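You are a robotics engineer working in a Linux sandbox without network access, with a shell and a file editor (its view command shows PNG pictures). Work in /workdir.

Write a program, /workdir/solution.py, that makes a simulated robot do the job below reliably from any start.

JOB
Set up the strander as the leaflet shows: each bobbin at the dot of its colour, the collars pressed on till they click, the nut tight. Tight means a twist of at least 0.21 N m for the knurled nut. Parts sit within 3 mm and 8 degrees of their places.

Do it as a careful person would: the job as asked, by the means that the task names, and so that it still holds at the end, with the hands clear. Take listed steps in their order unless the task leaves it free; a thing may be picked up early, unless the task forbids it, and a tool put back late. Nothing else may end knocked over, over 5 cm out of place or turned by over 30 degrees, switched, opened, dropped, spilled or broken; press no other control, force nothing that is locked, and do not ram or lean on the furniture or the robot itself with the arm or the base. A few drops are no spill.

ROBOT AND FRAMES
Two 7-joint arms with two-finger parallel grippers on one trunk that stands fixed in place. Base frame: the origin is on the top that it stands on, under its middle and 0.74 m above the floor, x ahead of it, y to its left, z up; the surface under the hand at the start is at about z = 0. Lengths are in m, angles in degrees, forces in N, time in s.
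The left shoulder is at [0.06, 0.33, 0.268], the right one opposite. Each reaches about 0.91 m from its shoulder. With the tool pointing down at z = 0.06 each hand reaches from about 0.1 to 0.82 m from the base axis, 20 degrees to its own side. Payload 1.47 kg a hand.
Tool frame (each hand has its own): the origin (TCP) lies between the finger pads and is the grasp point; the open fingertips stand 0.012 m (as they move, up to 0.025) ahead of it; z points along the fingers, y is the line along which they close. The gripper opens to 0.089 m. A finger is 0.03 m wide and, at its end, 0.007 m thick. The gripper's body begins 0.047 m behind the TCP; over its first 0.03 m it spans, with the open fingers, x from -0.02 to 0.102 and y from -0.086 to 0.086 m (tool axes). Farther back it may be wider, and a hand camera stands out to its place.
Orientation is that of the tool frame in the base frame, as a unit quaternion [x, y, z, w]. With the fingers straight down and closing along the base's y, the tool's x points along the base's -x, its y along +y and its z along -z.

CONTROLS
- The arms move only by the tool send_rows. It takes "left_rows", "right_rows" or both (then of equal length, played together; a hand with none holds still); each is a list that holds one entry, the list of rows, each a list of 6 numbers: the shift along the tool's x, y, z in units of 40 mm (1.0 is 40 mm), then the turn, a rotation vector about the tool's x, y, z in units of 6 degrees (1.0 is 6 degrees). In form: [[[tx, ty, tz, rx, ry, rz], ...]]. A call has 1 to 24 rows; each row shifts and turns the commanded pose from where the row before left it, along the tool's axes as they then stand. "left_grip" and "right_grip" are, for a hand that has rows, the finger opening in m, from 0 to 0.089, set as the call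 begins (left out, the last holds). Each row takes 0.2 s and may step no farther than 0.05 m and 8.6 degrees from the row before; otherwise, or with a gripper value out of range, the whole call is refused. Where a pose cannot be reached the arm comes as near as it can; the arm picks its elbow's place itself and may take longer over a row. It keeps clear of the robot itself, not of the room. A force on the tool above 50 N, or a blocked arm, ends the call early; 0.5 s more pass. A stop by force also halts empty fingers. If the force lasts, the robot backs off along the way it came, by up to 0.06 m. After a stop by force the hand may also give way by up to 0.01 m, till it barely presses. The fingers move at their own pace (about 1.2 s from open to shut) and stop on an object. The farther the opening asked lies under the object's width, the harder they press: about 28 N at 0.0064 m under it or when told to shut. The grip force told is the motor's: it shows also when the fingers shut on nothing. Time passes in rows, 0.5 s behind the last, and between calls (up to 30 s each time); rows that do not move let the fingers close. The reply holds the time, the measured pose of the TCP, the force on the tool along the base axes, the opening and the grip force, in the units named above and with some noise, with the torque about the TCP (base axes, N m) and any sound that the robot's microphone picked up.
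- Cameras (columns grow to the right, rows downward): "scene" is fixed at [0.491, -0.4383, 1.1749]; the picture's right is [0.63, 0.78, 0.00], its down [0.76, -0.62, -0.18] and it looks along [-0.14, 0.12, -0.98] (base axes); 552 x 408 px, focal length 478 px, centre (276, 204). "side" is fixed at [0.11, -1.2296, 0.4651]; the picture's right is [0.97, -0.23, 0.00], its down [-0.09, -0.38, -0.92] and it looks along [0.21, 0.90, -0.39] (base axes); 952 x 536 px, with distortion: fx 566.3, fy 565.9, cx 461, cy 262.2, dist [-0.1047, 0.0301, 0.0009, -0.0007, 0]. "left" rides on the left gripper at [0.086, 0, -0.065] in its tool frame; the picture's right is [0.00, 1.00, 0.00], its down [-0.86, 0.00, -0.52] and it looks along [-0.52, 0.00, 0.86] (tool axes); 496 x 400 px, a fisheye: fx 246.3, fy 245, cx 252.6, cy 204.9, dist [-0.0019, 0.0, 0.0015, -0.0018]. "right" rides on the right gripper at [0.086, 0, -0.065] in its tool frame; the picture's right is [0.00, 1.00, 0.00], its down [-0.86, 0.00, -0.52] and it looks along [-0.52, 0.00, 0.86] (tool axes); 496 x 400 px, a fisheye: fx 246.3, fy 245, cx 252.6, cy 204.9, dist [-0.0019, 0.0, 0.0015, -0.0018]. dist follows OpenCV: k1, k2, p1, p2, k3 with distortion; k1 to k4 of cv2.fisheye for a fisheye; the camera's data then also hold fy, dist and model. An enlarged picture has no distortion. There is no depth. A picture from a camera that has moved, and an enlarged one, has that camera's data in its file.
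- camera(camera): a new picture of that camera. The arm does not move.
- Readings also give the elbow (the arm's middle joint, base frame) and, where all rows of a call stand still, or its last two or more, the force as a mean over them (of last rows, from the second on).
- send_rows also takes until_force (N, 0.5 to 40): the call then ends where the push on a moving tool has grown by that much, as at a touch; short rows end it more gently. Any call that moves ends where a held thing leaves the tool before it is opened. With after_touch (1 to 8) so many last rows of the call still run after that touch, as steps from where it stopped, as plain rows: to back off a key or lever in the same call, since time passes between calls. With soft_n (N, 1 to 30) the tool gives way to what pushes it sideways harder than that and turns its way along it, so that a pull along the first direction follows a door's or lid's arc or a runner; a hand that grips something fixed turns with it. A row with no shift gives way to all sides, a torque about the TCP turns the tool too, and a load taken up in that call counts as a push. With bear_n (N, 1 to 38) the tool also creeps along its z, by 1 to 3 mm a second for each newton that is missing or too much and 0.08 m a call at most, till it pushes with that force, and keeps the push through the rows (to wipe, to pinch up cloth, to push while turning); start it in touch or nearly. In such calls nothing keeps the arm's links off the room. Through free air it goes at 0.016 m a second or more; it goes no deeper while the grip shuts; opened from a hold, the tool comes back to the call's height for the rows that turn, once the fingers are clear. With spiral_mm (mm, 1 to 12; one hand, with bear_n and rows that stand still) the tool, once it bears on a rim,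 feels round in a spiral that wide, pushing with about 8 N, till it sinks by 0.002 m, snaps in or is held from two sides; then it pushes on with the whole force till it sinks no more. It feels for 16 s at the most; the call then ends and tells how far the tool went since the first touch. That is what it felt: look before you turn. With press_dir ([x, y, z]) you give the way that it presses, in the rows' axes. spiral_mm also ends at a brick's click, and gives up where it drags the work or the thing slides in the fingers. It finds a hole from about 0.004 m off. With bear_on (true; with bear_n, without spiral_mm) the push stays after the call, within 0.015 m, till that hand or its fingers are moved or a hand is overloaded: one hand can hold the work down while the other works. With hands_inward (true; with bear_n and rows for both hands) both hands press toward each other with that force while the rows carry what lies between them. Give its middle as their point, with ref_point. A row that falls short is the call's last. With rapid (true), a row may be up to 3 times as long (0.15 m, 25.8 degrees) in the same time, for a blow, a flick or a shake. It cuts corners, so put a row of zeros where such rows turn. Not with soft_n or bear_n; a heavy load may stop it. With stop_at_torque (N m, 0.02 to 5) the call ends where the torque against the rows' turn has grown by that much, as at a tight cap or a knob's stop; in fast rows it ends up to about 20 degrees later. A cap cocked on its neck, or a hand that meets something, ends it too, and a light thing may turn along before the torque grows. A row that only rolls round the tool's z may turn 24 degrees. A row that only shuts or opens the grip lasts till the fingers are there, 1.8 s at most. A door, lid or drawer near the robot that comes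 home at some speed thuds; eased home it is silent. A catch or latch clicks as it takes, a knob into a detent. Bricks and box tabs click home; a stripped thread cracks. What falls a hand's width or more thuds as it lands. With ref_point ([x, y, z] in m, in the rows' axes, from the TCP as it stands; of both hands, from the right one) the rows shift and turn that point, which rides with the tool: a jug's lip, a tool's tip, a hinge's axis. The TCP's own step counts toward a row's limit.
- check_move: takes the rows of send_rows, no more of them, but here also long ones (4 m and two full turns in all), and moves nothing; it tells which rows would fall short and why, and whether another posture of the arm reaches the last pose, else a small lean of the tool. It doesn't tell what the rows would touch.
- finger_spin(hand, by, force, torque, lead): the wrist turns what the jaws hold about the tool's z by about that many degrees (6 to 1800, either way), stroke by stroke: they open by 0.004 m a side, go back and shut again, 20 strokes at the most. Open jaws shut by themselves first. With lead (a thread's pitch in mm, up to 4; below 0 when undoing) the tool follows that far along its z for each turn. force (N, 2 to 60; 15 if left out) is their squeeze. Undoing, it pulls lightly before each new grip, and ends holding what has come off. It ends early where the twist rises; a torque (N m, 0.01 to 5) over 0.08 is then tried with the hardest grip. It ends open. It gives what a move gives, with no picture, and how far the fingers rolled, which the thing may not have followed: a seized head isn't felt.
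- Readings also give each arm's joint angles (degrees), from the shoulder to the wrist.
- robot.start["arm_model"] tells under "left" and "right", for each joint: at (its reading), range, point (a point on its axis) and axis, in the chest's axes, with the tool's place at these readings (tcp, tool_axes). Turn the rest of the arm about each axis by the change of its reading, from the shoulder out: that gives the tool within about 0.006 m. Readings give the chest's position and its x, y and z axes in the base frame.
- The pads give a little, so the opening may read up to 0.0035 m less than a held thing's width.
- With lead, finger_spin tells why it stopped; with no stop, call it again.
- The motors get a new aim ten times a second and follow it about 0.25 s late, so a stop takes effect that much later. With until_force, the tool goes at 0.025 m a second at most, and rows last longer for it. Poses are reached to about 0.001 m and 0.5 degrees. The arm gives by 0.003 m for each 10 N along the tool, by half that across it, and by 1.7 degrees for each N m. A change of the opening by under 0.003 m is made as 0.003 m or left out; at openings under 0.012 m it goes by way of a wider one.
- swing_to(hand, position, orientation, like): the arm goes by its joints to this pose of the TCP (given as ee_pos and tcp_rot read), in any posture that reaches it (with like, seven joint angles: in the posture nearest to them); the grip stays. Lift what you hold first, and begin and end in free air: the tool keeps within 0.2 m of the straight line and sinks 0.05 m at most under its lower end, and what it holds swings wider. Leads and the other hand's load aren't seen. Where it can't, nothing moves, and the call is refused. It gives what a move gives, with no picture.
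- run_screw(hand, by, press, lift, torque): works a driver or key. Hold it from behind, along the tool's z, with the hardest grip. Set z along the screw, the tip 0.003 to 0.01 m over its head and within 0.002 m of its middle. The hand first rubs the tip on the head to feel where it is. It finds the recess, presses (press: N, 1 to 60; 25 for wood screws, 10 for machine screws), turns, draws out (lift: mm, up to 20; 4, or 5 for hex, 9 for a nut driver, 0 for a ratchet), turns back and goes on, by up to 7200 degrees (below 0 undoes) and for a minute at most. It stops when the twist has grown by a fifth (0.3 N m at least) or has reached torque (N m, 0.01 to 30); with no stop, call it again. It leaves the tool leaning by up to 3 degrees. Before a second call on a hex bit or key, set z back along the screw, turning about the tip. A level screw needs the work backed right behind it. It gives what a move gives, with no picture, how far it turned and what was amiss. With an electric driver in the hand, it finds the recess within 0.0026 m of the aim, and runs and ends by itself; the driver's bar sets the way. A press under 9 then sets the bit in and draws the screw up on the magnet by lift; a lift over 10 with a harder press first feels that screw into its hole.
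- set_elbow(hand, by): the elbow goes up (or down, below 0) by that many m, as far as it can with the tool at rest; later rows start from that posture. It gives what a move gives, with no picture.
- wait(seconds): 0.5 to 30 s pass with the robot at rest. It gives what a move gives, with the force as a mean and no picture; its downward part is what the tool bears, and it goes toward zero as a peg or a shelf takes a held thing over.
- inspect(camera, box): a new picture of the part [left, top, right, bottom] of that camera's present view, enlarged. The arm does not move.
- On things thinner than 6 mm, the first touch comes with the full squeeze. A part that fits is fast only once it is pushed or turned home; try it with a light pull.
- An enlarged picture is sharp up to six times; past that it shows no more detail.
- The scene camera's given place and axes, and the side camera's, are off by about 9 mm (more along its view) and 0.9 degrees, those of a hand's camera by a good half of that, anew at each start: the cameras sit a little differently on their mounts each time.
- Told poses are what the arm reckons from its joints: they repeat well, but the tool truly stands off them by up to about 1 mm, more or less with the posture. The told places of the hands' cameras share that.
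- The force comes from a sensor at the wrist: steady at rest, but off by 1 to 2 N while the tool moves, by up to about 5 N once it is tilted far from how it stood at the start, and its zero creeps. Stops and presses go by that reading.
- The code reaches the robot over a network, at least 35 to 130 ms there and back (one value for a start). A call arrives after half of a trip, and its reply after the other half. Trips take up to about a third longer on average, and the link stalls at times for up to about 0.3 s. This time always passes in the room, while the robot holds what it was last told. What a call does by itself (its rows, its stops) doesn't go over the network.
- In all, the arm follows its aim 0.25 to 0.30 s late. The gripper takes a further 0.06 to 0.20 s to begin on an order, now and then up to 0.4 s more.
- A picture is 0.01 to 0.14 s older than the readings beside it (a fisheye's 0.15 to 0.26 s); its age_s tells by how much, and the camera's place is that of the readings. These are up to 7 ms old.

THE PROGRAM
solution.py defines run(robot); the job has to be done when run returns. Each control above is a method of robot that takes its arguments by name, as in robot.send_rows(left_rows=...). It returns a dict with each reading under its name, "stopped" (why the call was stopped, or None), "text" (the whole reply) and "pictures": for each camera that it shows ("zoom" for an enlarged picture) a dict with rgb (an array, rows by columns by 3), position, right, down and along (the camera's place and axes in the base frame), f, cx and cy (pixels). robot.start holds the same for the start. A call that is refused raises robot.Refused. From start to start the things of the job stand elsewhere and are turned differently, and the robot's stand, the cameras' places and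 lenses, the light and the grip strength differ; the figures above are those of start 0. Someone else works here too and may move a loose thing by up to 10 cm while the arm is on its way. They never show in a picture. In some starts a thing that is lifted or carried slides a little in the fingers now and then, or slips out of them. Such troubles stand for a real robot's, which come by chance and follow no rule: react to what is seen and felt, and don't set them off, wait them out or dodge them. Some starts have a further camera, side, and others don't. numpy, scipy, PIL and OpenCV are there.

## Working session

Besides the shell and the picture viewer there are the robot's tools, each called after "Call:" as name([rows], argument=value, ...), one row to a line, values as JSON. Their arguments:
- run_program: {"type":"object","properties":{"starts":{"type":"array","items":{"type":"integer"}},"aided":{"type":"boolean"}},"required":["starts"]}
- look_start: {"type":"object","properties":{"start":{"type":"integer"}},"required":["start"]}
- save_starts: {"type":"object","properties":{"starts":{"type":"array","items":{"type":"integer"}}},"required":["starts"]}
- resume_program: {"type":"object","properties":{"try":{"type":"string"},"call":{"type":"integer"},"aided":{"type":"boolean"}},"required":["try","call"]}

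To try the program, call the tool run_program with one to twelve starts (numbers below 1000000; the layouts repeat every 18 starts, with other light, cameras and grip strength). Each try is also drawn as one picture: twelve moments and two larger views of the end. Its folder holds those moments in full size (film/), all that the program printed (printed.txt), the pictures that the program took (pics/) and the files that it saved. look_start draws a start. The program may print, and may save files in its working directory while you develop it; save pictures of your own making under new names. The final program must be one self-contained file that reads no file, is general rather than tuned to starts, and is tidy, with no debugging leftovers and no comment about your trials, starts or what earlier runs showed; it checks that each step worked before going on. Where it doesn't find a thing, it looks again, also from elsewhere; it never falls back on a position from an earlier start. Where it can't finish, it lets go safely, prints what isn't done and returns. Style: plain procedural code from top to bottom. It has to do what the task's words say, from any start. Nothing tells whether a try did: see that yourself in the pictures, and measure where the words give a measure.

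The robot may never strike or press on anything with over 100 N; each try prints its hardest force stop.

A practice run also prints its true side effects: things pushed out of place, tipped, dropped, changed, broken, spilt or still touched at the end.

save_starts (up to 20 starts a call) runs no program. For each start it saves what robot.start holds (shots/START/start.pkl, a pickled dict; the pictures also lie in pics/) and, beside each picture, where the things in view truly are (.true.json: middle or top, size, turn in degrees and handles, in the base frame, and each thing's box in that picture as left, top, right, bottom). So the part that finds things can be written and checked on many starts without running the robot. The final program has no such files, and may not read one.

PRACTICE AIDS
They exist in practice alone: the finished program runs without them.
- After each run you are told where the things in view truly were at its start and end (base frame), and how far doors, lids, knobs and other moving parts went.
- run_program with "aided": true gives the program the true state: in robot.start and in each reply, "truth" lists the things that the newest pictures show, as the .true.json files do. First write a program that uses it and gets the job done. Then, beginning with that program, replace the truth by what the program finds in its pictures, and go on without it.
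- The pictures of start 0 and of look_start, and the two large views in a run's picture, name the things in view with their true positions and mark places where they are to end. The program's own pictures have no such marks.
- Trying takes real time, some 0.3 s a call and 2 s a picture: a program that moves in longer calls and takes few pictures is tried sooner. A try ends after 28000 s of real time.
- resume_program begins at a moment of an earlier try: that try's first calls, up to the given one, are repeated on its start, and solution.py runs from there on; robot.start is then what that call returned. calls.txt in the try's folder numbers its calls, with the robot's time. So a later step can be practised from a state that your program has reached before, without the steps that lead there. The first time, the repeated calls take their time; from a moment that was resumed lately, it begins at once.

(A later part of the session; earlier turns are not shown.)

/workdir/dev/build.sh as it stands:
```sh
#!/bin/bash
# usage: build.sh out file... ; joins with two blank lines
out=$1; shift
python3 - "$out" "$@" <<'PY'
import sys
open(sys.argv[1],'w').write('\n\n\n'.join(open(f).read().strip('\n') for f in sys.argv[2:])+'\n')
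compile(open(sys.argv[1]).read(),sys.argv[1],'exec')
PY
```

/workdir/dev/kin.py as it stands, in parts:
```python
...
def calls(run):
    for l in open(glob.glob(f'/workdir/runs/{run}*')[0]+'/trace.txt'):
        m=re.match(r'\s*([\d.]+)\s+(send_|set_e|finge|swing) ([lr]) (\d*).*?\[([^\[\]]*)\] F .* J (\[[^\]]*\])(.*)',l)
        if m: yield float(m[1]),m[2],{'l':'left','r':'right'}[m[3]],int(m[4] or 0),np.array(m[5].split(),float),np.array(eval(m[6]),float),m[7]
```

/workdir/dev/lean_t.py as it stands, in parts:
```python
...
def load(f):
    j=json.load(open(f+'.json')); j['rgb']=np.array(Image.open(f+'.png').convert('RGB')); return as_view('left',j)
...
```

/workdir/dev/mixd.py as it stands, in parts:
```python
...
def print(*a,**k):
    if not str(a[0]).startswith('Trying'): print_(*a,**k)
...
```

```bash
cd /workdir; grep -v -E "^ *[0-9.]+ +(send_|set_e|picture)" runs/055_start6005/trace.txt | cut -c1-240; echo; grep -E "grip|until" runs/055_start6005/trace.txt | grep send_ | cut -c1-250
```

```text
 597.3 recover 
 597.3 ---- state 1 white bobbin
 600.5 park right
 606.4 fit_part ('bobbin', array([  0.28  ,  -0.1734,   0.0413, 105.    ]), 0.13)
 606.4 is_seated ('white bobbin', False)
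 606.4 plan ('white bobbin', array([ 0.318, -0.058,  0.   ]), 'left', 'cost 3.0', array([195.,   0.]), 'to', array([ 0.282 , -0.1741,  0.04  ]))
 606.4 park right
 611.9 fit_part ('white bobbin', array([ 0.3179, -0.0538,  0.    ,  0.    ]), 0.93)
 611.9 look_at (array([ 0.318, -0.058,  0.   ]), 11)
 611.9 park right
 618.4 pose_in ('white bobbin', 'sure 0.29', array([ 0.3155, -0.0589,  0.    ]), 0, 0, 'TRUE', [('white core b', [0.318, -0.061, 0.03], 14)])
 618.4 park right
 628.1 pose_in ('white bobbin', 'sure 0.28', array([ 0.3181, -0.0558,  0.    ]), 0, 0, 'TRUE', [('white core b', [0.318, -0.061, 0.03], 14)])
 628.1 park right
 645.8 pose_in ('white bobbin', 'sure 0.36', array([ 0.3213, -0.058 ,  0.    ]), 0, 0, 'TRUE', [('white core b', [0.318, -0.061, 0.03], 14)])
 645.8 park right
 655.8 pose_in ('white bobbin', 'sure 0.48', array([ 0.3182, -0.0539,  0.    ]), 0, 0, 'TRUE', [('white core b', [0.318, -0.061, 0.03], 14)])
 655.8 find ('white bobbin', array([ 0.3179, -0.0538,  0.    ]), 0)
 655.8 plan ('white bobbin', array([ 0.3179, -0.0538,  0.    ]), 'left', 'cost 3.7', array([300.,   0.]), 'to', array([ 0.282 , -0.1741,  0.04  ]))
 655.8 park right
 666.2 fit_part ('white bobbin', array([ 0.3161, -0.0539,  0.    ,  0.    ]), 0.5)
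 666.2 fit_leaning ('white bobbin', array([ 0.318 , -0.059 ,  0.0064,  0.    ]), 0.87, np.float64(0.0121))
 666.2 measure ('white bobbin', array([ 0.1, -5.2,  6.4]), np.float64(0.0), 'overhang', np.float64(0.0121))
 676.2 SETBACK in take the left hand was stopped in row 2 (left hand): the held thing left the tool; the commanded pose is now the measured one
 676.2 SETBACK in mount the left hand was stopped in row 2 (left hand): the held thing left the tool; the commanded pose is now the measured one
 677.4 park right
 681.8 fit_part ('white bobbin', array([ 0.3191, -0.0533,  0.    ,  0.    ]), 1.0)
 681.8 look_at (array([ 0.3185, -0.0591,  0.    ]), 11)
 681.8 recover 
 681.8 ---- state 2 white bobbin
 681.8 park right
 686.8 fit_part ('bobbin', array([  0.2741,  -0.1642,   0.0304, 105.    ]), 0.25)
 686.8 is_seated ('white bobbin', False)
 686.8 plan ('white bobbin', array([ 0.3191, -0.0533,  0.    ]), 'right', 'cost 3.5', array([300.,   0.]), 'to', array([ 0.282 , -0.1741,  0.04  ]))
 709.0 park left
 725.6 fit_part ('white bobbin', array([ 0.3196, -0.0531,  0.    ,  0.    ]), 0.99)
 725.6 look_at (array([ 0.3191, -0.0533,  0.    ]), 11)
 725.6 park left
 732.1 pose_in ('white bobbin', 'sure 0.73', array([ 0.3196, -0.0535,  0.    ]), 0, 0, 'TRUE', [('white core b', [0.319, -0.054, 0.025], 0)])
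 732.1 find ('white bobbin', array([ 0.3196, -0.0535,  0.    ]), 0)
 732.1 plan ('white bobbin', array([ 0.3196, -0.0535,  0.    ]), 'right', 'cost 5.3', array([60.,  0.]), 'to', array([ 0.282 , -0.1741,  0.04  ]))
 732.1 park left
 741.2 fit_part ('white bobbin', array([ 0.3197, -0.0531,  0.    ,  0.    ]), 0.99)
 741.2 fit_leaning ('white bobbin', array([ 0.3198, -0.053 ,  0.0004,  0.    ]), 1.0, np.float64(0.0005))
 741.2 measure ('white bobbin', array([0.1, 0.4, 0. ]), np.float64(0.0), 'overhang', 0.0)
 748.9 take ('white bobbin', array([ 0.0028,  0.0049,  0.0398, 60.1581,  0.    ]))
 756.0 check_grip ('white bobbin', array([-0.3,  0.6, -0.3,  0. ]), 1.0, [('true-believed (tool)', array([-0.8, -0.8, -0.1]), 0)])
 765.9 lower 0.0 mm
 769.1 fit_part ('bobbin', array([  0.2829,  -0.1736,   0.0409, 375.    ]), 0.97)
 769.1 is_seated ('white bobbin', np.True_)
 769.1 mount ==== DONE white bobbin
 769.1 recover 
 783.1 park right
 783.1 park left

 661.9    send_ l 1 {'left_grip': 0.062} [  0.3167  -0.0566   0.153  254.7443   9.7492] F [-0.2, 0.1, -0.1] w 0.0621 J [41, 1, 12, 131, 11, 43, -60] 
 667.8    send_ l 1 {'left_grip': 0.074} [  0.3172  -0.0535   0.1045 -60.2573  -0.1566] F [-0.5, 0.0, -0.1] w 0.0741 J [39, 9, 17, 128, -4, 43, -1] 
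 672.8    send_ l 14 {'until_force': 6} [  0.3185  -0.0585   0.0475 -59.8449  -0.2557] F [-0.3, -0.2, 0.1] w 0.0741 J [43, 17, 13, 129, -7, 35, 2] 
 675.0    send_ l 1 {'left_grip': 0.044} [  0.3179  -0.0586   0.0483 -59.845   -0.0571] F [-1.3, 0.7, 3.1] w 0.0513 J [43, 17, 13, 129, -7, 35, 2] 
 677.4    send_ l 1 {'left_grip': 0.062} [  0.318   -0.0588   0.1131 -59.7456  -0.0994] F [0.0, -0.2, 0.1] w 0.0621 J [42, 9, 15, 127, -3, 45, -1] 
 738.0    send_ r 1 {'right_grip': 0.062} [ 0.3364 -0.0363  0.1507 45.2838  0.1058] F [-0.4, 0.1, -0.1] w 0.0621 J [7, -8, 39, 138, 7, 49, -4] 
 745.8    send_ r 14 {'until_force': 6} [ 0.323  -0.0482  0.0399 60.1581 -0.0575] F [-0.4, 0.0, -0.3] w 0.0621 J [9, 7, 37, 146, -9, 28, -6] 
 747.7    send_ r 1 {'right_grip': 0.044} [ 0.3229 -0.0484  0.0398 60.1581  0.    ] F [-0.1, 0.3, -0.7] w 0.0513 J [9, 7, 37, 146, -9, 28, -6] 
 765.9    send_ r 24 {'until_force': 5, 'soft_n': 2} [ 0.2834 -0.168   0.08   74.7946 -0.0911] F [-0.6, 0.2, -2.5] w 0.0513 J [23, -23, 15, 166, 10, 36, -46] ["stopped in row 24 (right hand): the force on the tool changed by as much as was asked; the
 766.9    send_ r 1 {'right_grip': 0.062} [ 0.2834 -0.168   0.08   74.7947 -0.1607] F [-0.6, 0.1, -0.4] w 0.0621 J [23, -23, 15, 166, 10, 36, -46] 
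```

```bash
cd /workdir; python3 - <<'E'
import pickle,numpy as np
S=pickle.load(open('dev/resume.pkl','rb'))
S['random']=np.random.default_rng(5); S['steps'][0][0].setbacks=0
pickle.dump(S,open('dev/resume.pkl','wb'))
E
```

```text
(no output)
```

Call:
resume_program(try="053_start6005", call=424, aided=true)

```text
start 6005: the program ran to its end; ended at 667 s after 55 calls; force stops 0; side effects: none; picture: runs/056_start6005/film.png
truly, at the start (base frame, m): red core bobbin middle [0.421, -0.109, 0.025], turned 103.0 degrees; blue core bobbin middle [0.189, 0.035, 0.025], turned 75.0 degrees; yellow core bobbin middle [0.402, 0.025, 0.025], turned 111.0 degrees; green core bobbin middle [0.338, 0.118, 0.025], turned 165.0 degrees; brown core bobbin middle [0.256, 0.15, 0.025], turned -152.0 degrees; white core bobbin middle [0.316, -0.064, 0.025], turned 167.0 degrees; lay plate middle [0.529, -0.53, 0.009], turned 77.0 degrees; die bridge middle [0.061, -0.591, 0.008], turned -102.0 degrees; closing die middle [0.422, -0.389, 0.011], turned 135.0 degrees; locking collar middle [0.2, -0.382, 0.008], turned 11.0 degrees; locking collar middle [0.338, -0.543, 0.008], turned -155.0 degrees; locking collar middle [0.216, -0.476, 0.008], turned -163.0 degrees; locking collar middle [0.304, -0.471, 0.008], turned -72.0 degrees; locking collar middle [0.365, -0.427, 0.008], turned -137.0 degrees; locking collar middle [0.311, -0.595, 0.008], turned -99.0 degrees; knurled nut middle [0.429, -0.576, 0.011], turned 180.0 degrees
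truly, at the end (base frame, m): red core bobbin middle [0.237, -0.25, 0.065], turned 88.0 degrees; blue core bobbin middle [0.281, -0.326, 0.065], turned 90.0 degrees; yellow core bobbin middle [0.368, -0.326, 0.065], turned 110.0 degrees; green core bobbin middle [0.413, -0.25, 0.065], turned 166.0 degrees; brown core bobbin middle [0.369, -0.174, 0.065], turned -143.0 degrees; white core bobbin middle [0.281, -0.174, 0.065], turned 48.0 degrees; lay plate middle [0.529, -0.53, 0.009], turned 77.0 degrees; die bridge middle [0.061, -0.591, 0.008], turned -102.0 degrees; closing die middle [0.422, -0.389, 0.011], turned 135.0 degrees; locking collar middle [0.2, -0.382, 0.008], turned 11.0 degrees; locking collar middle [0.338, -0.543, 0.008], turned -155.0 degrees; locking collar middle [0.216, -0.476, 0.008], turned -163.0 degrees; locking collar middle [0.304, -0.471, 0.008], turned -72.0 degrees; locking collar middle [0.365, -0.427, 0.008], turned -137.0 degrees; locking collar middle [0.311, -0.595, 0.008], turned -99.0 degrees; knurled nut middle [0.429, -0.576, 0.011], turned 180.0 degrees
The strander is set up.
real 72 s, robot 667 s
```

```bash
cd /workdir; grep -v -E "^ *[0-9.]+ +(send_|set_e|picture|park)" runs/056_start6005/trace.txt | cut -c1-240; echo; grep -E "grip|until" runs/056_start6005/trace.txt | grep send_ | cut -c1-200
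```

```text
 597.3 recover 
 597.3 ---- state 1 white bobbin
 597.3 plan ('white bobbin', array([ 0.318, -0.058,  0.   ]), 'left', 'cost 1.4', array([195.,   0.]), 'to', array([ 0.282 , -0.1741,  0.04  ]))
 603.8 fit_part ('white bobbin', array([ 0.3181, -0.0541,  0.    ,  0.    ]), 0.93)
 603.8 look_at (array([ 0.318, -0.058,  0.   ]), 11)
 603.8 find ('white bobbin', array([ 0.3181, -0.0541,  0.    ]), 0)
 603.8 plan ('white bobbin', array([ 0.3181, -0.0541,  0.    ]), 'left', 'cost 1.4', array([300.,   0.]), 'to', array([ 0.282 , -0.1741,  0.04  ]))
 608.9 fit_part ('white bobbin', array([ 0.317 , -0.0537,  0.    ,  0.    ]), 0.45)
 608.9 fit_leaning ('white bobbin', array([ 0.318 , -0.0592,  0.0067,  0.    ]), 0.86, np.float64(0.0121))
 608.9 measure ('white bobbin', array([-0.2, -5.1,  6.7]), np.float64(0.0), 'overhang', np.float64(0.0121))
 617.4 take ('white bobbin', array([ -0.0001,   0.0006,   0.0415, -60.2566,  -0.2398]))
 624.4 check_grip ('white bobbin', array([ 1.3, -1.1, 16. ,  0. ]), 0.9, [('true-believed (tool)', array([ 2. ,  0.7, -1.6]), 17)])
 632.5 check_grip ('white bobbin', array([-0.1,  0. , -0.6,  0. ]), 0.93, [('true-believed (tool)', array([ 2.4,  0.8, -1.2]), 1)])
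 643.0 lower -0.4 mm
 646.3 fit_part ('bobbin', array([  0.2807,  -0.1741,   0.0399, 600.    ]), 0.97)
 646.3 is_seated ('white bobbin', np.True_)
 646.3 mount ==== DONE white bobbin
 646.3 recover 

 605.6    send_ l 1 {'left_grip': 0.062} [  0.3099  -0.0437   0.1956 -60.2566  -0.2398] F [-0.1, -0.5, 0.2] w 0.0621 J [17, -2, 39, 124, 2, 58, -6] 
 610.5    send_ l 1 {'left_grip': 0.074} [  0.3177  -0.0535   0.1056 -60.1579  -0.1984] F [0.3, -0.3, 0.2] w 0.0741 J [19, 11, 38, 128, -10, 44, 3] 
 614.7    send_ l 14 {'until_force': 6} [  0.3178  -0.059    0.0472 -60.257   -0.1982] F [-0.1, 0.0, 0.7] w 0.0741 J [23, 20, 33, 128, -18, 36, 10] 
 616.2    send_ l 1 {'left_grip': 0.044} [  0.3174  -0.0588   0.0482 -60.2566  -0.2398] F [-0.6, -0.2, 0.5] w 0.0516 J [23, 20, 34, 128, -18, 36, 9] 
 642.1    send_ l 24 {'until_force': 5, 'soft_n': 2} [  0.2782  -0.1737   0.0826 179.9834 -16.6818] F [0.0, -0.4, -1.9] w 0.0516 J [44, 26, 30, 113, -41, 46, -80] 
 643.0    send_ l 1 {'until_force': 5, 'soft_n': 2} [  0.2782  -0.1743   0.0824 179.9834 -16.6818] F [0.2, 0.3, -1.2] w 0.0513 J [44, 26, 30, 113, -41, 46, -80] ["stopped in row 1 (left hand): the for
 644.0    send_ l 1 {'left_grip': 0.062} [  0.2784  -0.1743   0.0826 179.9834 -16.6818] F [0.0, 0.2, 0.2] w 0.0621 J [44, 26, 30, 113, -41, 46, -80] 
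```

```bash
cd /workdir; dev/build.sh solution.py src/*.py; cp solution.py dev/final_v11.py; wc -l solution.py; awk 'length>120{print FILENAME": "FNR}' solution.py; python3 -m pyflakes solution.py 2>&1 | head; python3 -c "import ast;ast.parse(open('solution.py').read())"; diff dev/final_v10.py solution.py; grep -n -E "open\(|pickle|truth|_say" solution.py | grep -v wide_open
```

```text
1831 solution.py
python3.13: No module named pyflakes
27c27
< CAMERA_AT = np.array([0.086, 0.0, -0.065])
---
> CAMERA_AT, WIDEST_OPENING = np.array([0.086, 0.0, -0.065]), 0.089
631a632,648
> def fit_leaning(view, part, yaw):
>     """The same, at the height of a grip, for a part with one edge up on something; and how far its top overhangs."""
>     shape, points = KINDS[part.kind], part_points(part.kind)
> 
>     def frames_for(guesses):
>         tipped = Rotation.from_rotvec(guesses[:, 4:] @ np.eye(2, 3), degrees=True).as_matrix()
>         turned = tipped @ yawed(guesses[:, 3])
>         lowest = np.outer((turned[:, 2] @ points.T).min(1), UP)
>         return guesses[:, :3] - lowest - turned[..., 2] * (1, 1, 0) * (shape.tips + shape.height) / 2, turned
> 
>     edges = outline(part.kind, bearing(view.position - part.foot) - yaw)
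>     spread = (0.003, 0.003, 0.001, 0 if is_round(part) else 2, *[3 if part.kind == "bridge" else 8] * 2)
>     fit, share = fit_outline(view, edges, frames_for, np.r_[part.foot, yaw, 0, 0], spread, 0.002)
>     (origin,), (axes,) = frames_for(fit[None])
>     return np.r_[fit[:2], origin[2], fit[3]], share, shape.height * length(axes[:2, 2])
> 
> 
1390,1392c1407,1409
< def measure(hand, part, spread):
<     """[x, y, z, yaw] of a part near where it is expected, from a close-up; None if it is not there."""
<     view = part_close_up(hand, part.kind, part_frames(part))
---
> def measure(hand, part):
>     """[x, y, z, yaw] of a listed part from a close-up, and how far its top overhangs if it leans."""
>     view, overhang = part_close_up(hand, part.kind, part_frames(part)), 0.0
1395,1397c1412,1421
<         return np.r_[seen.foot, seen.yaw] if sureness > 0.25 else None
<     fit, share = fit_part(view, part, spread)
<     return fit if share > 0.6 else None
---
>         fit, found = np.r_[seen.foot, seen.yaw], sureness > 0.25
>     else:
>         fit, share = fit_part(view, part, (0.002, 0.002, 0))
>         leaning = fit_leaning(view, part, fit[3])
>         if leaning[1] > max(share + 0.15, 0.7) and leaning[0][2] > part.foot[2] + 0.002:
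>             fit, share, overhang = leaning
>         found = share > 0.6
>     if not found or apart(fit, part.foot) > 0.006 + overhang:
>         raise Setback(f"the {name_of(part)} is not where it was")
>     return fit, overhang
1425,1427c1449,1451
<     fit = measure(hand, part, (0.002, 0.002, 0))
<     if fit is None or apart(fit, part.foot) > 0.006:
<         raise Setback(f"the {name_of(part)} is not where it was")
---
>     fit, overhang = measure(hand, part)
>     if overhang:
>         set_jaws(hand, min(wide_open(part) + overhang, WIDEST_OPENING))
1600,1601c1624,1625
<     fit = measure(hand, part, (0.0007, 0.0007, 0.002))
<     return fit is not None and apart(fit, part.foot) < 0.0025 and abs(fit[2] - part.foot[2]) < 0.0025
---
>     fit, share = fit_part(part_close_up(hand, part.kind, part_frames(part)), part, (0.0007, 0.0007, 0.002))
>     return share > 0.6 and apart(fit, part.foot) < 0.0025 and abs(fit[2] - part.foot[2]) < 0.0025
```

Call:
run_program(starts=[6012,6013,6014,6015,6016,6017,6018,6019,6020,6021,6022,6023])

```text
start 6012: the program ran to its end; ended at 1249 s after 834 calls; force stops 0; side effects: none; picture: runs/057_start6012/film.png
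truly, at the start (base frame, m): red core bobbin middle [0.435, -0.11, 0.025], turned 43.0 degrees; blue core bobbin middle [0.182, -0.038, 0.025], turned 56.0 degrees; yellow core bobbin middle [0.331, 0.079, 0.025], turned -159.0 degrees; green core bobbin middle [0.543, 0.009, 0.025], turned 21.0 degrees; brown core bobbin middle [0.223, 0.085, 0.025], turned 39.0 degrees; white core bobbin middle [0.271, -0.008, 0.025], turned -78.0 degrees; lay plate middle [0.459, -0.696, 0.009], turned -98.0 degrees; die bridge middle [0.148, -0.581, 0.008], turned -54.0 degrees; closing die middle [0.451, -0.46, 0.011], turned 164.0 degrees; locking collar middle [0.235, -0.374, 0.008], turned 63.0 degrees; locking collar middle [0.422, -0.407, 0.008], turned -20.0 degrees; locking collar middle [0.406, -0.517, 0.008], turned -179.0 degrees; locking collar middle [0.283, -0.501, 0.008], turned 165.0 degrees; locking collar middle [0.347, -0.452, 0.008], turned -177.0 degrees; locking collar middle [0.446, -0.564, 0.008], turned -126.0 degrees; knurled nut middle [0.61, -0.555, 0.011], turned 39.0 degrees
truly, at the end (base frame, m): red core bobbin middle [0.238, -0.25, 0.065], turned -17.0 degrees; blue core bobbin middle [0.281, -0.326, 0.065], turned 70.0 degrees; yellow core bobbin middle [0.369, -0.326, 0.065], turned -159.0 degrees; green core bobbin middle [0.413, -0.25, 0.065], turned -99.0 degrees; brown core bobbin middle [0.368, -0.174, 0.065], turned 39.0 degrees; white core bobbin middle [0.281, -0.173, 0.065], turned -49.0 degrees; lay plate middle [0.325, -0.25, 0.134], turned -90.0 degrees; die bridge middle [0.325, -0.25, 0.193], turned -90.0 degrees; closing die middle [0.325, -0.25, 0.203], turned 164.0 degrees; locking collar middle [0.369, -0.174, 0.099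], turned 78.0 degrees; locking collar middle [0.369, -0.326, 0.099], turned -21.0 degrees; locking collar middle [0.237, -0.25, 0.099], turned -178.0 degrees; locking collar middle [0.281, -0.326, 0.099], turned -179.0 degrees; locking collar middle [0.413, -0.25, 0.099], turned -177.0 degrees; locking collar middle [0.281, -0.174, 0.099], turned -112.0 degrees; knurled nut middle [0.325, -0.25, 0.153], turned 21.0 degrees
The strander is set up.

start 6013: the program ran to its end; ended at 1611 s after 1133 calls; force stops 0; side effects: none; picture: runs/057_start6013/film.png
truly, at the start (base frame, m): red core bobbin middle [0.441, -0.085, 0.025], turned -133.0 degrees; blue core bobbin middle [0.202, -0.136, 0.025], turned 94.0 degrees; yellow core bobbin middle [0.245, -0.01, 0.025], turned -175.0 degrees; green core bobbin middle [0.449, 0.056, 0.025], turned 80.0 degrees; brown core bobbin middle [0.146, -0.014, 0.025], turned 58.0 degrees; white core bobbin middle [0.343, 0.008, 0.025], turned 166.0 degrees; lay plate middle [0.544, -0.598, 0.009], turned -35.0 degrees; die bridge middle [0.085, -0.631, 0.008], turned -63.0 degrees; closing die middle [0.304, -0.736, 0.011], turned 6.0 degrees; locking collar middle [0.278, -0.424, 0.008], turned 153.0 degrees; locking collar middle [0.211, -0.49, 0.008], turned 104.0 degrees; locking collar middle [0.28, -0.552, 0.008], turned 164.0 degrees; locking collar middle [0.474, -0.319, 0.008], turned -24.0 degrees; locking collar middle [0.383, -0.486, 0.008], turned -16.0 degrees; locking collar middle [0.39, -0.621, 0.008], turned -134.0 degrees; knurled nut middle [0.463, -0.712, 0.011], turned 118.0 degrees
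truly, at the end (base frame, m): red core bobbin middle [0.237, -0.25, 0.065], turned 164.0 degrees; blue core bobbin middle [0.281, -0.326, 0.065], turned 64.0 degrees; yellow core bobbin middle [0.369, -0.326, 0.065], turned 119.0 degrees; green core bobbin middle [0.413, -0.25, 0.065], turned 66.0 degrees; brown core bobbin middle [0.369, -0.174, 0.065], turned -7.0 degrees; white core bobbin middle [0.281, -0.174, 0.065], turned 135.0 degrees; lay plate middle [0.325, -0.25, 0.134], turned -30.0 degrees; die bridge middle [0.326, -0.25, 0.193], turned -90.0 degrees; closing die middle [0.325, -0.25, 0.203], turned 6.0 degrees; locking collar middle [0.413, -0.25, 0.099], turned 153.0 degrees; locking collar middle [0.369, -0.174, 0.099], turned 87.0 degrees; locking collar middle [0.281, -0.174, 0.099], turned -166.0 degrees; locking collar middle [0.369, -0.326, 0.099], turned -39.0 degrees; locking collar middle [0.281, -0.326, 0.099], turned -15.0 degrees; locking collar middle [0.237, -0.25, 0.099], turned -133.0 degrees; knurled nut middle [0.325, -0.25, 0.153], turned 103.0 degrees
Trying again: the right hand was stopped in row 2 (right hand): the held thing left the tool; the commanded pose is now the measured one.
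Trying again: the yellow bobbin is not where it was.
Trying again: the left hand was stopped in row 10 (left hand): the held thing left the tool; the commanded pose is now the measured one.
Trying again: the right hand was stopped in row 12 (right hand): the held thing left the tool; the commanded pose is now the measured one.
Trying again: the collar does not click this way up.
The strander is set up.

start 6014: the program ran to its end; ended at 1245 s after 805 calls; force stops 0; side effects: none; picture: runs/057_start6014/film.png
truly, at the start (base frame, m): red core bobbin middle [0.421, 0.155, 0.025], turned 151.0 degrees; blue core bobbin middle [0.233, 0.125, 0.025], turned -145.0 degrees; yellow core bobbin middle [0.347, 0.313, 0.025], turned -119.0 degrees; green core bobbin middle [0.586, 0.277, 0.025], turned -120.0 degrees; brown core bobbin middle [0.219, 0.272, 0.025], turned 3.0 degrees; white core bobbin middle [0.333, 0.212, 0.025], turned -117.0 degrees; lay plate middle [0.451, -0.234, 0.009], turned 11.0 degrees; die bridge middle [0.327, -0.555, 0.008], turned -157.0 degrees; closing die middle [0.363, -0.426, 0.011], turned -140.0 degrees; locking collar middle [0.184, -0.094, 0.008], turned 123.0 degrees; locking collar middle [0.184, -0.269, 0.008], turned 37.0 degrees; locking collar middle [0.29, -0.369, 0.008], turned 172.0 degrees; locking collar middle [0.304, -0.238, 0.008], turned 160.0 degrees; locking collar middle [0.297, -0.294, 0.008], turned 149.0 degrees; locking collar middle [0.353, -0.298, 0.008], turned 145.0 degrees; knurled nut middle [0.488, -0.346, 0.011], turned 22.0 degrees
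truly, at the end (base frame, m): red core bobbin middle [0.238, -0.05, 0.065], turned 136.0 degrees; blue core bobbin middle [0.281, -0.126, 0.065], turned -145.0 degrees; yellow core bobbin middle [0.369, -0.126, 0.065], turned -135.0 degrees; green core bobbin middle [0.413, -0.05, 0.065], turned -90.0 degrees; brown core bobbin middle [0.369, 0.026, 0.065], turned 3.0 degrees; white core bobbin middle [0.281, 0.026, 0.065], turned -87.0 degrees; lay plate middle [0.325, -0.05, 0.134], turned 30.0 degrees; die bridge middle [0.325, -0.051, 0.193], turned -90.0 degrees; closing die middle [0.326, -0.051, 0.203], turned -139.0 degrees; locking collar middle [0.369, -0.126, 0.099], turned 122.0 degrees; locking collar middle [0.369, 0.026, 0.099], turned 37.0 degrees; locking collar middle [0.281, -0.126, 0.099], turned 172.0 degrees; locking collar middle [0.413, -0.05, 0.099], turned 160.0 degrees; locking collar middle [0.237, -0.05, 0.099], turned 149.0 degrees; locking collar middle [0.281, 0.026, 0.099], turned 161.0 degrees; knurled nut middle [0.325, -0.05, 0.153], turned 4.0 degrees
The strander is set up.

start 6015: the program ran to its end; ended at 1220 s after 815 calls; force stops 0; side effects: none; picture: runs/057_start6015/film.png
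truly, at the start (base frame, m): red core bobbin middle [0.455, 0.448, 0.025], turned 73.0 degrees; blue core bobbin middle [0.197, 0.456, 0.025], turned -78.0 degrees; yellow core bobbin middle [0.338, 0.57, 0.025], turned -178.0 degrees; green core bobbin middle [0.499, 0.533, 0.025], turned 51.0 degrees; brown core bobbin middle [0.19, 0.594, 0.025], turned -135.0 degrees; white core bobbin middle [0.34, 0.48, 0.025], turned -144.0 degrees; lay plate middle [0.463, 0.056, 0.009], turned 163.0 degrees; die bridge middle [0.106, -0.138, 0.008], turned 22.0 degrees; closing die middle [0.355, -0.102, 0.011], turned -95.0 degrees; locking collar middle [0.224, 0.158, 0.008], turned -118.0 degrees; locking collar middle [0.171, -0.025, 0.008], turned 164.0 degrees; locking collar middle [0.262, 0.034, 0.008], turned -146.0 degrees; locking collar middle [0.329, 0.053, 0.008], turned 140.0 degrees; locking collar middle [0.299, -0.059, 0.008], turned 174.0 degrees; locking collar middle [0.522, -0.035, 0.008], turned 102.0 degrees; knurled nut middle [0.552, -0.123, 0.011], turned -7.0 degrees
truly, at the end (base frame, m): red core bobbin middle [0.238, 0.25, 0.065], turned 92.0 degrees; blue core bobbin middle [0.282, 0.174, 0.065], turned -33.0 degrees; yellow core bobbin middle [0.369, 0.174, 0.065], turned -178.0 degrees; green core bobbin middle [0.413, 0.25, 0.065], turned 51.0 degrees; brown core bobbin middle [0.37, 0.326, 0.065], turned -134.0 degrees; white core bobbin middle [0.282, 0.326, 0.065], turned -157.0 degrees; lay plate middle [0.326, 0.25, 0.134], turned 150.0 degrees; die bridge middle [0.325, 0.25, 0.193], turned 90.0 degrees; closing die middle [0.325, 0.25, 0.203], turned -95.0 degrees; locking collar middle [0.413, 0.25, 0.099], turned -88.0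 degrees; locking collar middle [0.237, 0.25, 0.099], turned 164.0 degrees; locking collar middle [0.281, 0.174, 0.099], turned -116.0 degrees; locking collar middle [0.369, 0.326, 0.099], turned 140.0 degrees; locking collar middle [0.281, 0.326, 0.099], turned 174.0 degrees; locking collar middle [0.369, 0.174, 0.099], turned 106.0 degrees; knurled nut middle [0.325, 0.25, 0.153], turned -25.0 degrees
The strander is set up.

start 6016: the program ran to its end; ended at 1268 s after 855 calls; force stops 0; side effects: none; picture: runs/057_start6016/film.png
truly, at the start (base frame, m): red core bobbin middle [0.464, 0.332, 0.025], turned -177.0 degrees; blue core bobbin middle [0.182, 0.145, 0.025], turned -166.0 degrees; yellow core bobbin middle [0.237, 0.234, 0.025], turned 106.0 degrees; green core bobbin middle [0.433, 0.424, 0.025], turned 148.0 degrees; brown core bobbin middle [0.283, 0.373, 0.025], turned 121.0 degrees; white core bobbin middle [0.381, 0.301, 0.025], turned -33.0 degrees; lay plate middle [0.434, -0.216, 0.009], turned -86.0 degrees; die bridge middle [0.277, -0.42, 0.008], turned -160.0 degrees; closing die middle [0.432, -0.116, 0.011], turned -4.0 degrees; locking collar middle [0.211, -0.176, 0.008], turned -157.0 degrees; locking collar middle [0.21, -0.222, 0.008], turned 178.0 degrees; locking collar middle [0.315, -0.313, 0.008], turned 160.0 degrees; locking collar middle [0.413, -0.055, 0.008], turned 44.0 degrees; locking collar middle [0.351, -0.24, 0.008], turned 160.0 degrees; locking collar middle [0.267, -0.313, 0.008], turned -126.0 degrees; knurled nut middle [0.552, -0.318, 0.011], turned -36.0 degrees
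truly, at the end (base frame, m): red core bobbin middle [0.237, 0.049, 0.065], turned 153.0 degrees; blue core bobbin middle [0.281, -0.027, 0.065], turned -136.0 degrees; yellow core bobbin middle [0.368, -0.027, 0.065], turned 91.0 degrees; green core bobbin middle [0.413, 0.049, 0.065], turned 163.0 degrees; brown core bobbin middle [0.368, 0.126, 0.065], turned 118.0 degrees; white core bobbin middle [0.281, 0.126, 0.065], turned -48.0 degrees; lay plate middle [0.325, 0.05, 0.134], turned -90.0 degrees; die bridge middle [0.325, 0.05, 0.193], turned -90.0 degrees; closing die middle [0.324, 0.049, 0.203], turned -4.0 degrees; locking collar middle [0.281, -0.026, 0.099], turned -157.0 degrees; locking collar middle [0.413, 0.05, 0.099], turned 178.0 degrees; locking collar middle [0.237, 0.05, 0.099], turned 160.0 degrees; locking collar middle [0.369, 0.126, 0.099], turned -77.0 degrees; locking collar middle [0.281, 0.126, 0.099], turned 161.0 degrees; locking collar middle [0.369, -0.026, 0.099], turned -125.0 degrees; knurled nut middle [0.325, 0.05, 0.153], turned -51.0 degrees
Trying again: the brown bobbin is not where it was.
The strander is set up.

start 6017: the program ran to its end; ended at 1424 s after 880 calls; force stops 0; side effects: none; picture: runs/057_start6017/film.png
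truly, at the start (base frame, m): red core bobbin middle [0.436, 0.15, 0.025], turned 158.0 degrees; blue core bobbin middle [0.199, 0.329, 0.025], turned -147.0 degrees; yellow core bobbin middle [0.412, 0.353, 0.025], turned -176.0 degrees; green core bobbin middle [0.429, 0.439, 0.025], turned 106.0 degrees; brown core bobbin middle [0.149, 0.436, 0.025], turned -109.0 degrees; white core bobbin middle [0.334, 0.289, 0.025], turned 163.0 degrees; lay plate middle [0.488, -0.191, 0.009], turned 65.0 degrees; die bridge middle [0.164, 0.05, 0.008], turned 99.0 degrees; closing die middle [0.167, -0.299, 0.011], turned -172.0 degrees; locking collar middle [0.39, -0.167, 0.008], turned -165.0 degrees; locking collar middle [0.202, -0.157, 0.008], turned -172.0 degrees; locking collar middle [0.27, -0.241, 0.008], turned -165.0 degrees; locking collar middle [0.237, -0.107, 0.008], turned 172.0 degrees; locking collar middle [0.311, -0.188, 0.008], turned -171.0 degrees; locking collar middle [0.449, -0.324, 0.008], turned 19.0 degrees; knurled nut middle [0.347, -0.338, 0.011], turned 46.0 degrees
truly, at the end (base frame, m): red core bobbin middle [0.237, 0.05, 0.065], turned 144.0 degrees; blue core bobbin middle [0.282, -0.026, 0.065], turned 63.0 degrees; yellow core bobbin middle [0.369, -0.027, 0.065], turned 169.0 degrees; green core bobbin middle [0.413, 0.049, 0.065], turned 121.0 degrees; brown core bobbin middle [0.369, 0.126, 0.065], turned -169.0 degrees; white core bobbin middle [0.281, 0.126, 0.065], turned 163.0 degrees; lay plate middle [0.325, 0.05, 0.134], turned 90.0 degrees; die bridge middle [0.325, 0.049, 0.193], turned 90.0 degrees; closing die middle [0.325, 0.049, 0.203], turned -172.0 degrees; locking collar middle [0.281, 0.126, 0.099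], turned -166.0 degrees; locking collar middle [0.369, -0.026, 0.099], turned -172.0 degrees; locking collar middle [0.413, 0.05, 0.099], turned -164.0 degrees; locking collar middle [0.369, 0.126, 0.099], turned -143.0 degrees; locking collar middle [0.281, -0.026, 0.099], turned 175.0 degrees; locking collar middle [0.237, 0.05, 0.099], turned 18.0 degrees; knurled nut middle [0.325, 0.05, 0.153], turned 28.0 degrees
Trying again: the fingers missed the collar.
The strander is set up.

start 6018: the program ran to its end; ended at 1372 s after 888 calls; force stops 0; side effects: none; picture: runs/057_start6018/film.png
truly, at the start (base frame, m): red core bobbin middle [0.484, 0.513, 0.025], turned -4.0 degrees; blue core bobbin middle [0.281, 0.454, 0.025], turned -142.0 degrees; yellow core bobbin middle [0.322, 0.653, 0.025], turned -90.0 degrees; green core bobbin middle [0.378, 0.563, 0.025], turned -165.0 degrees; brown core bobbin middle [0.155, 0.529, 0.025], turned -3.0 degrees; white core bobbin middle [0.487, 0.391, 0.025], turned 156.0 degrees; lay plate middle [0.48, 0.091, 0.009], turned -66.0 degrees; die bridge middle [0.218, -0.22, 0.008], turned 10.0 degrees; closing die middle [0.517, -0.055, 0.011], turned -99.0 degrees; locking collar middle [0.216, 0.125, 0.008], turned 31.0 degrees; locking collar middle [0.185, 0.075, 0.008], turned 38.0 degrees; locking collar middle [0.268, -0.07, 0.008], turned 173.0 degrees; locking collar middle [0.354, 0.07, 0.008], turned -162.0 degrees; locking collar middle [0.36, -0.027, 0.008], turned -162.0 degrees; locking collar middle [0.452, -0.007, 0.008], turned 12.0 degrees; knurled nut middle [0.451, -0.158, 0.011], turned 32.0 degrees
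truly, at the end (base frame, m): red core bobbin middle [0.237, 0.249, 0.065], turned -4.0 degrees; blue core bobbin middle [0.282, 0.174, 0.065], turned 143.0 degrees; yellow core bobbin middle [0.369, 0.173, 0.065], turned 177.0 degrees; green core bobbin middle [0.413, 0.249, 0.065], turned -165.0 degrees; brown core bobbin middle [0.369, 0.325, 0.065], turned -3.0 degrees; white core bobbin middle [0.281, 0.325, 0.065], turned 156.0 degrees; lay plate middle [0.325, 0.25, 0.134], turned -90.0 degrees; die bridge middle [0.325, 0.249, 0.193], turned 90.0 degrees; closing die middle [0.326, 0.25, 0.203], turned -99.0 degrees; locking collar middle [0.413, 0.25, 0.099], turned 31.0 degrees; locking collar middle [0.369, 0.174, 0.099], turned 39.0 degrees; locking collar middle [0.281, 0.326, 0.099], turned 174.0 degrees; locking collar middle [0.369, 0.326, 0.099], turned -162.0 degrees; locking collar middle [0.281, 0.174, 0.099], turned -148.0 degrees; locking collar middle [0.237, 0.25, 0.099], turned 12.0 degrees; knurled nut middle [0.325, 0.25, 0.153], turned 16.0 degrees
Trying again: the fingers missed the yellow bobbin.
The strander is set up.

start 6019: the program ran to its end; ended at 1441 s after 893 calls; force stops 0; side effects: none; picture: runs/057_start6019/film.png
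truly, at the start (base frame, m): red core bobbin middle [0.545, 0.342, 0.025], turned 169.0 degrees; blue core bobbin middle [0.107, 0.153, 0.025], turned -117.0 degrees; yellow core bobbin middle [0.27, 0.258, 0.025], turned 171.0 degrees; green core bobbin middle [0.389, 0.383, 0.025], turned 171.0 degrees; brown core bobbin middle [0.284, 0.371, 0.025], turned 104.0 degrees; white core bobbin middle [0.378, 0.251, 0.025], turned 94.0 degrees; lay plate middle [0.53, -0.253, 0.009], turned -78.0 degrees; die bridge middle [0.141, -0.13, 0.008], turned 81.0 degrees; closing die middle [0.301, -0.456, 0.011], turned -52.0 degrees; locking collar middle [0.252, -0.147, 0.008], turned -126.0 degrees; locking collar middle [0.307, -0.199, 0.008], turned 143.0 degrees; locking collar middle [0.258, -0.316, 0.008], turned -171.0 degrees; locking collar middle [0.306, -0.138, 0.008], turned -180.0 degrees; locking collar middle [0.257, -0.237, 0.008], turned -162.0 degrees; locking collar middle [0.397, -0.235, 0.008], turned 105.0 degrees; knurled nut middle [0.498, -0.371, 0.011], turned 46.0 degrees
truly, at the end (base frame, m): red core bobbin middle [0.237, 0.05, 0.065], turned -42.0 degrees; blue core bobbin middle [0.281, -0.026, 0.065], turned 153.0 degrees; yellow core bobbin middle [0.369, -0.026, 0.065], turned 172.0 degrees; green core bobbin middle [0.413, 0.05, 0.065], turned 171.0 degrees; brown core bobbin middle [0.37, 0.126, 0.065], turned 104.0 degrees; white core bobbin middle [0.282, 0.126, 0.065], turned 124.0 degrees; lay plate middle [0.325, 0.05, 0.134], turned -90.0 degrees; die bridge middle [0.326, 0.05, 0.193], turned 90.0 degrees; closing die middle [0.325, 0.05, 0.203], turned -52.0 degrees; locking collar middle [0.369, -0.026, 0.099],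 turned -111.0 degrees; locking collar middle [0.237, 0.05, 0.099], turned 143.0 degrees; locking collar middle [0.413, 0.05, 0.099], turned -172.0 degrees; locking collar middle [0.369, 0.126, 0.099], turned -180.0 degrees; locking collar middle [0.281, -0.026, 0.099], turned -177.0 degrees; locking collar middle [0.281, 0.126, 0.099], turned 104.0 degrees; knurled nut middle [0.325, 0.05, 0.153], turned 28.0 degrees
The strander is set up.

start 6020: the program ran to its end; ended at 1450 s after 935 calls; force stops 0; side effects: none; picture: runs/057_start6020/film.png
truly, at the start (base frame, m): red core bobbin middle [0.463, 0.207, 0.025], turned -163.0 degrees; blue core bobbin middle [0.123, 0.238, 0.025], turned 16.0 degrees; yellow core bobbin middle [0.332, 0.491, 0.025], turned -111.0 degrees; green core bobbin middle [0.493, 0.482, 0.025], turned 37.0 degrees; brown core bobbin middle [0.131, 0.459, 0.025], turned 152.0 degrees; white core bobbin middle [0.381, 0.322, 0.025], turned 153.0 degrees; lay plate middle [0.465, -0.129, 0.009], turned -109.0 degrees; die bridge middle [0.227, -0.275, 0.008], turned -94.0 degrees; closing die middle [0.099, -0.098, 0.011], turned 143.0 degrees; locking collar middle [0.23, -0.085, 0.008], turned 160.0 degrees; locking collar middle [0.293, -0.146, 0.008], turned -168.0 degrees; locking collar middle [0.361, -0.257, 0.008], turned 111.0 degrees; locking collar middle [0.478, 0.022, 0.008], turned -176.0 degrees; locking collar middle [0.322, -0.201, 0.008], turned 121.0 degrees; locking collar middle [0.288, -0.257, 0.008], turned -161.0 degrees; knurled nut middle [0.471, -0.254, 0.011], turned 152.0 degrees
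truly, at the end (base frame, m): red core bobbin middle [0.237, 0.099, 0.065], turned 141.0 degrees; blue core bobbin middle [0.281, 0.024, 0.065], turned -74.0 degrees; yellow core bobbin middle [0.369, 0.023, 0.065], turned -111.0 degrees; green core bobbin middle [0.413, 0.099, 0.065], turned 52.0 degrees; brown core bobbin middle [0.369, 0.176, 0.065], turned 107.0 degrees; white core bobbin middle [0.281, 0.175, 0.065], turned 153.0 degrees; lay plate middle [0.325, 0.099, 0.134], turned -90.0 degrees; die bridge middle [0.325, 0.1, 0.193], turned -90.0 degrees; closing die middle [0.325, 0.1, 0.203], turned 143.0 degrees; locking collar middle [0.413, 0.1, 0.099], turned 160.0 degrees; locking collar middle [0.369, 0.024, 0.099], turned -169.0 degrees; locking collar middle [0.281, 0.176, 0.099], turned 107.0 degrees; locking collar middle [0.369, 0.176, 0.099], turned -161.0 degrees; locking collar middle [0.281, 0.024, 0.099], turned 151.0 degrees; locking collar middle [0.237, 0.1, 0.099], turned -160.0 degrees; knurled nut middle [0.325, 0.1, 0.153], turned 134.0 degrees
Trying again: the yellow bobbin is not where it was.
Trying again: the left hand was stopped in row 1 (left hand): the held thing left the tool; the commanded pose is now the measured one.
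The strander is set up.

start 6021: the program ran to its end; ended at 1296 s after 857 calls; force stops 0; side effects: none; picture: runs/057_start6021/film.png
truly, at the start (base frame, m): red core bobbin middle [0.444, 0.416, 0.025], turned 65.0 degrees; blue core bobbin middle [0.207, 0.364, 0.025], turned 58.0 degrees; yellow core bobbin middle [0.204, 0.53, 0.025], turned -168.0 degrees; green core bobbin middle [0.445, 0.658, 0.025], turned -73.0 degrees; brown core bobbin middle [0.116, 0.643, 0.025], turned 30.0 degrees; white core bobbin middle [0.327, 0.533, 0.025], turned -13.0 degrees; lay plate middle [0.072, 0.133, 0.009], turned -121.0 degrees; die bridge middle [0.299, -0.246, 0.008], turned 158.0 degrees; closing die middle [0.239, -0.086, 0.011], turned 129.0 degrees; locking collar middle [0.462, 0.158, 0.008], turned 81.0 degrees; locking collar middle [0.353, 0.051, 0.008], turned 159.0 degrees; locking collar middle [0.416, -0.029, 0.008], turned -107.0 degrees; locking collar middle [0.466, 0.054, 0.008], turned 80.0 degrees; locking collar middle [0.309, -0.004, 0.008], turned -146.0 degrees; locking collar middle [0.373, -0.132, 0.008], turned 1.0 degrees; knurled nut middle [0.572, -0.05, 0.011], turned -4.0 degrees
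truly, at the end (base frame, m): red core bobbin middle [0.237, 0.25, 0.065], turned 80.0 degrees; blue core bobbin middle [0.281, 0.174, 0.065], turned 177.0 degrees; yellow core bobbin middle [0.37, 0.174, 0.065], turned -168.0 degrees; green core bobbin middle [0.413, 0.25, 0.065], turned -88.0 degrees; brown core bobbin middle [0.37, 0.327, 0.065], turned 30.0 degrees; white core bobbin middle [0.281, 0.326, 0.065], turned -28.0 degrees; lay plate middle [0.325, 0.25, 0.134], turned -90.0 degrees; die bridge middle [0.324, 0.25, 0.193], turned -90.0 degrees; closing die middle [0.324, 0.25, 0.203], turned 130.0 degrees; locking collar middle [0.413, 0.25, 0.099], turned 80.0 degrees; locking collar middle [0.369, 0.326, 0.099], turned 160.0 degrees; locking collar middle [0.281, 0.326, 0.099], turned -121.0 degrees; locking collar middle [0.369, 0.174, 0.099], turned 65.0 degrees; locking collar middle [0.237, 0.25, 0.099], turned -148.0 degrees; locking collar middle [0.281, 0.174, 0.099], turned 20.0 degrees; knurled nut middle [0.325, 0.25, 0.153], turned -20.0 degrees
Trying again: the fingers missed the collar.
The strander is set up.

start 6022: the program ran to its end; ended at 1794 s after 1139 calls; force stops 0; side effects: none; picture: runs/057_start6022/film.png
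truly, at the start (base frame, m): red core bobbin middle [0.422, 0.126, 0.025], turned -169.0 degrees; blue core bobbin middle [0.143, 0.152, 0.025], turned 55.0 degrees; yellow core bobbin middle [0.294, 0.35, 0.025], turned -80.0 degrees; green core bobbin middle [0.49, 0.309, 0.025], turned -69.0 degrees; brown core bobbin middle [0.199, 0.421, 0.025], turned 162.0 degrees; white core bobbin middle [0.302, 0.221, 0.025], turned 87.0 degrees; lay plate middle [0.507, -0.209, 0.009], turned 10.0 degrees; die bridge middle [0.174, -0.106, 0.008], turned 84.0 degrees; closing die middle [0.49, -0.433, 0.011], turned -46.0 degrees; locking collar middle [0.421, -0.263, 0.008], turned 35.0 degrees; locking collar middle [0.274, -0.245, 0.008], turned -159.0 degrees; locking collar middle [0.254, -0.296, 0.008], turned -44.0 degrees; locking collar middle [0.484, -0.041, 0.008], turned 38.0 degrees; locking collar middle [0.364, -0.31, 0.008], turned -147.0 degrees; locking collar middle [0.314, -0.333, 0.008], turned -128.0 degrees; knurled nut middle [0.569, -0.337, 0.011], turned 47.0 degrees
truly, at the end (base frame, m): red core bobbin middle [0.237, 0.0, 0.065], turned 176.0 degrees; blue core bobbin middle [0.281, -0.076, 0.065], turned 25.0 degrees; yellow core bobbin middle [0.369, -0.076, 0.065], turned -92.0 degrees; green core bobbin middle [0.413, -0.001, 0.065], turned -69.0 degrees; brown core bobbin middle [0.369, 0.077, 0.065], turned 148.0 degrees; white core bobbin middle [0.281, 0.075, 0.065], turned 102.0 degrees; lay plate middle [0.325, 0.0, 0.134], turned 30.0 degrees; die bridge middle [0.325, 0.0, 0.193], turned 90.0 degrees; closing die middle [0.325, 0.001, 0.203], turned -45.0 degrees; locking collar middle [0.369, -0.076, 0.099], turned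 34.0 degrees; locking collar middle [0.413, 0.0, 0.099], turned -159.0 degrees; locking collar middle [0.369, 0.076, 0.099], turned -43.0 degrees; locking collar middle [0.281, 0.076, 0.099], turned 22.0 degrees; locking collar middle [0.281, -0.076, 0.099], turned -133.0 degrees; locking collar middle [0.237, 0.0, 0.099], turned -128.0 degrees; knurled nut middle [0.325, 0.0, 0.153], turned 29.0 degrees
Trying again: the left hand was stopped in row 14 (left hand): the held thing left the tool; the commanded pose is now the measured one.
The strander is set up.

start 6023: the program ran to its end; ended at 1198 s after 778 calls; force stops 0; side effects: none; picture: runs/057_start6023/film.png
truly, at the start (base frame, m): red core bobbin middle [0.421, -0.109, 0.025], turned 103.0 degrees; blue core bobbin middle [0.189, 0.035, 0.025], turned 75.0 degrees; yellow core bobbin middle [0.402, 0.025, 0.025], turned 111.0 degrees; green core bobbin middle [0.338, 0.118, 0.025], turned 165.0 degrees; brown core bobbin middle [0.256, 0.15, 0.025], turned -152.0 degrees; white core bobbin middle [0.316, -0.064, 0.025], turned 167.0 degrees; lay plate middle [0.529, -0.53, 0.009], turned 77.0 degrees; die bridge middle [0.061, -0.591, 0.008], turned -102.0 degrees; closing die middle [0.422, -0.389, 0.011], turned 135.0 degrees; locking collar middle [0.2, -0.382, 0.008], turned 11.0 degrees; locking collar middle [0.338, -0.543, 0.008], turned -155.0 degrees; locking collar middle [0.216, -0.476, 0.008], turned -163.0 degrees; locking collar middle [0.304, -0.471, 0.008], turned -72.0 degrees; locking collar middle [0.365, -0.427, 0.008], turned -137.0 degrees; locking collar middle [0.311, -0.595, 0.008], turned -99.0 degrees; knurled nut middle [0.429, -0.576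, 0.011], turned 180.0 degrees
truly, at the end (base frame, m): red core bobbin middle [0.237, -0.25, 0.065], turned 88.0 degrees; blue core bobbin middle [0.281, -0.326, 0.065], turned 90.0 degrees; yellow core bobbin middle [0.369, -0.326, 0.065], turned 110.0 degrees; green core bobbin middle [0.414, -0.25, 0.065], turned 165.0 degrees; brown core bobbin middle [0.369, -0.175, 0.065], turned -152.0 degrees; white core bobbin middle [0.281, -0.175, 0.065], turned -90.0 degrees; lay plate middle [0.325, -0.25, 0.134], turned 90.0 degrees; die bridge middle [0.325, -0.25, 0.193], turned -90.0 degrees; closing die middle [0.325, -0.251, 0.203], turned 135.0 degrees; locking collar middle [0.369, -0.174, 0.099], turned 11.0 degrees; locking collar middle [0.237, -0.25, 0.099], turned -155.0 degrees; locking collar middle [0.369, -0.326, 0.099], turned -179.0 degrees; locking collar middle [0.281, -0.326, 0.099], turned -86.0 degrees; locking collar middle [0.413, -0.25, 0.099], turned -136.0 degrees; locking collar middle [0.281, -0.174, 0.099], turned -69.0 degrees; knurled nut middle [0.325, -0.25, 0.153], turned 163.0 degrees
The strander is set up.
```

```bash
cd /workdir; python3 dev/dots.py 057; cat dev/zooms.py | head -30; for s in 6013 6020 6022; do python3 - $s <<'E'
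import sys,glob,os
d=glob.glob('/workdir/runs/057_start'+sys.argv[1])[0]
print(d,[l for l in open(d+'/calls.txt')][-2:])
E
done
```

```text
import glob,sys,re,numpy as np,cv2
rows=[]
for r in sys.argv[2:]:
    d=glob.glob('runs/*_start%s'%r); d=sorted(d)[-1]
    z=sorted(glob.glob(d+'/pics/*_zoom.png'),key=lambda p:int(re.findall(r'/(\d+)_',p)[-1]))
    t=[cv2.resize(cv2.imread(p),(76,76),interpolation=cv2.INTER_AREA) for p in z]
    t=t[8:]
    cv2.putText(t[0],r,(2,16),0,0.6,(255,255,255),2)
    while len(t)%20: t.append(np.zeros_like(t[0]))
    rows+=[np.hstack(t[i:i+20]) for i in range(0,len(t),20)]+[np.full((6,1520,3),255,np.uint8)]
    print(d,len(z))
cv2.imwrite(sys.argv[1],np.vstack(rows))
/workdir/runs/057_start6013 ['1132 1610.6 s set_elbow\n', '1133 1611.4 s send_rows\n']
/workdir/runs/057_start6020 ['934 1448.7 s send_rows\n', '935 1449.5 s send_rows\n']
/workdir/runs/057_start6022 ['1138 1793.2 s set_elbow\n', '1139 1793.9 s send_rows\n']
```

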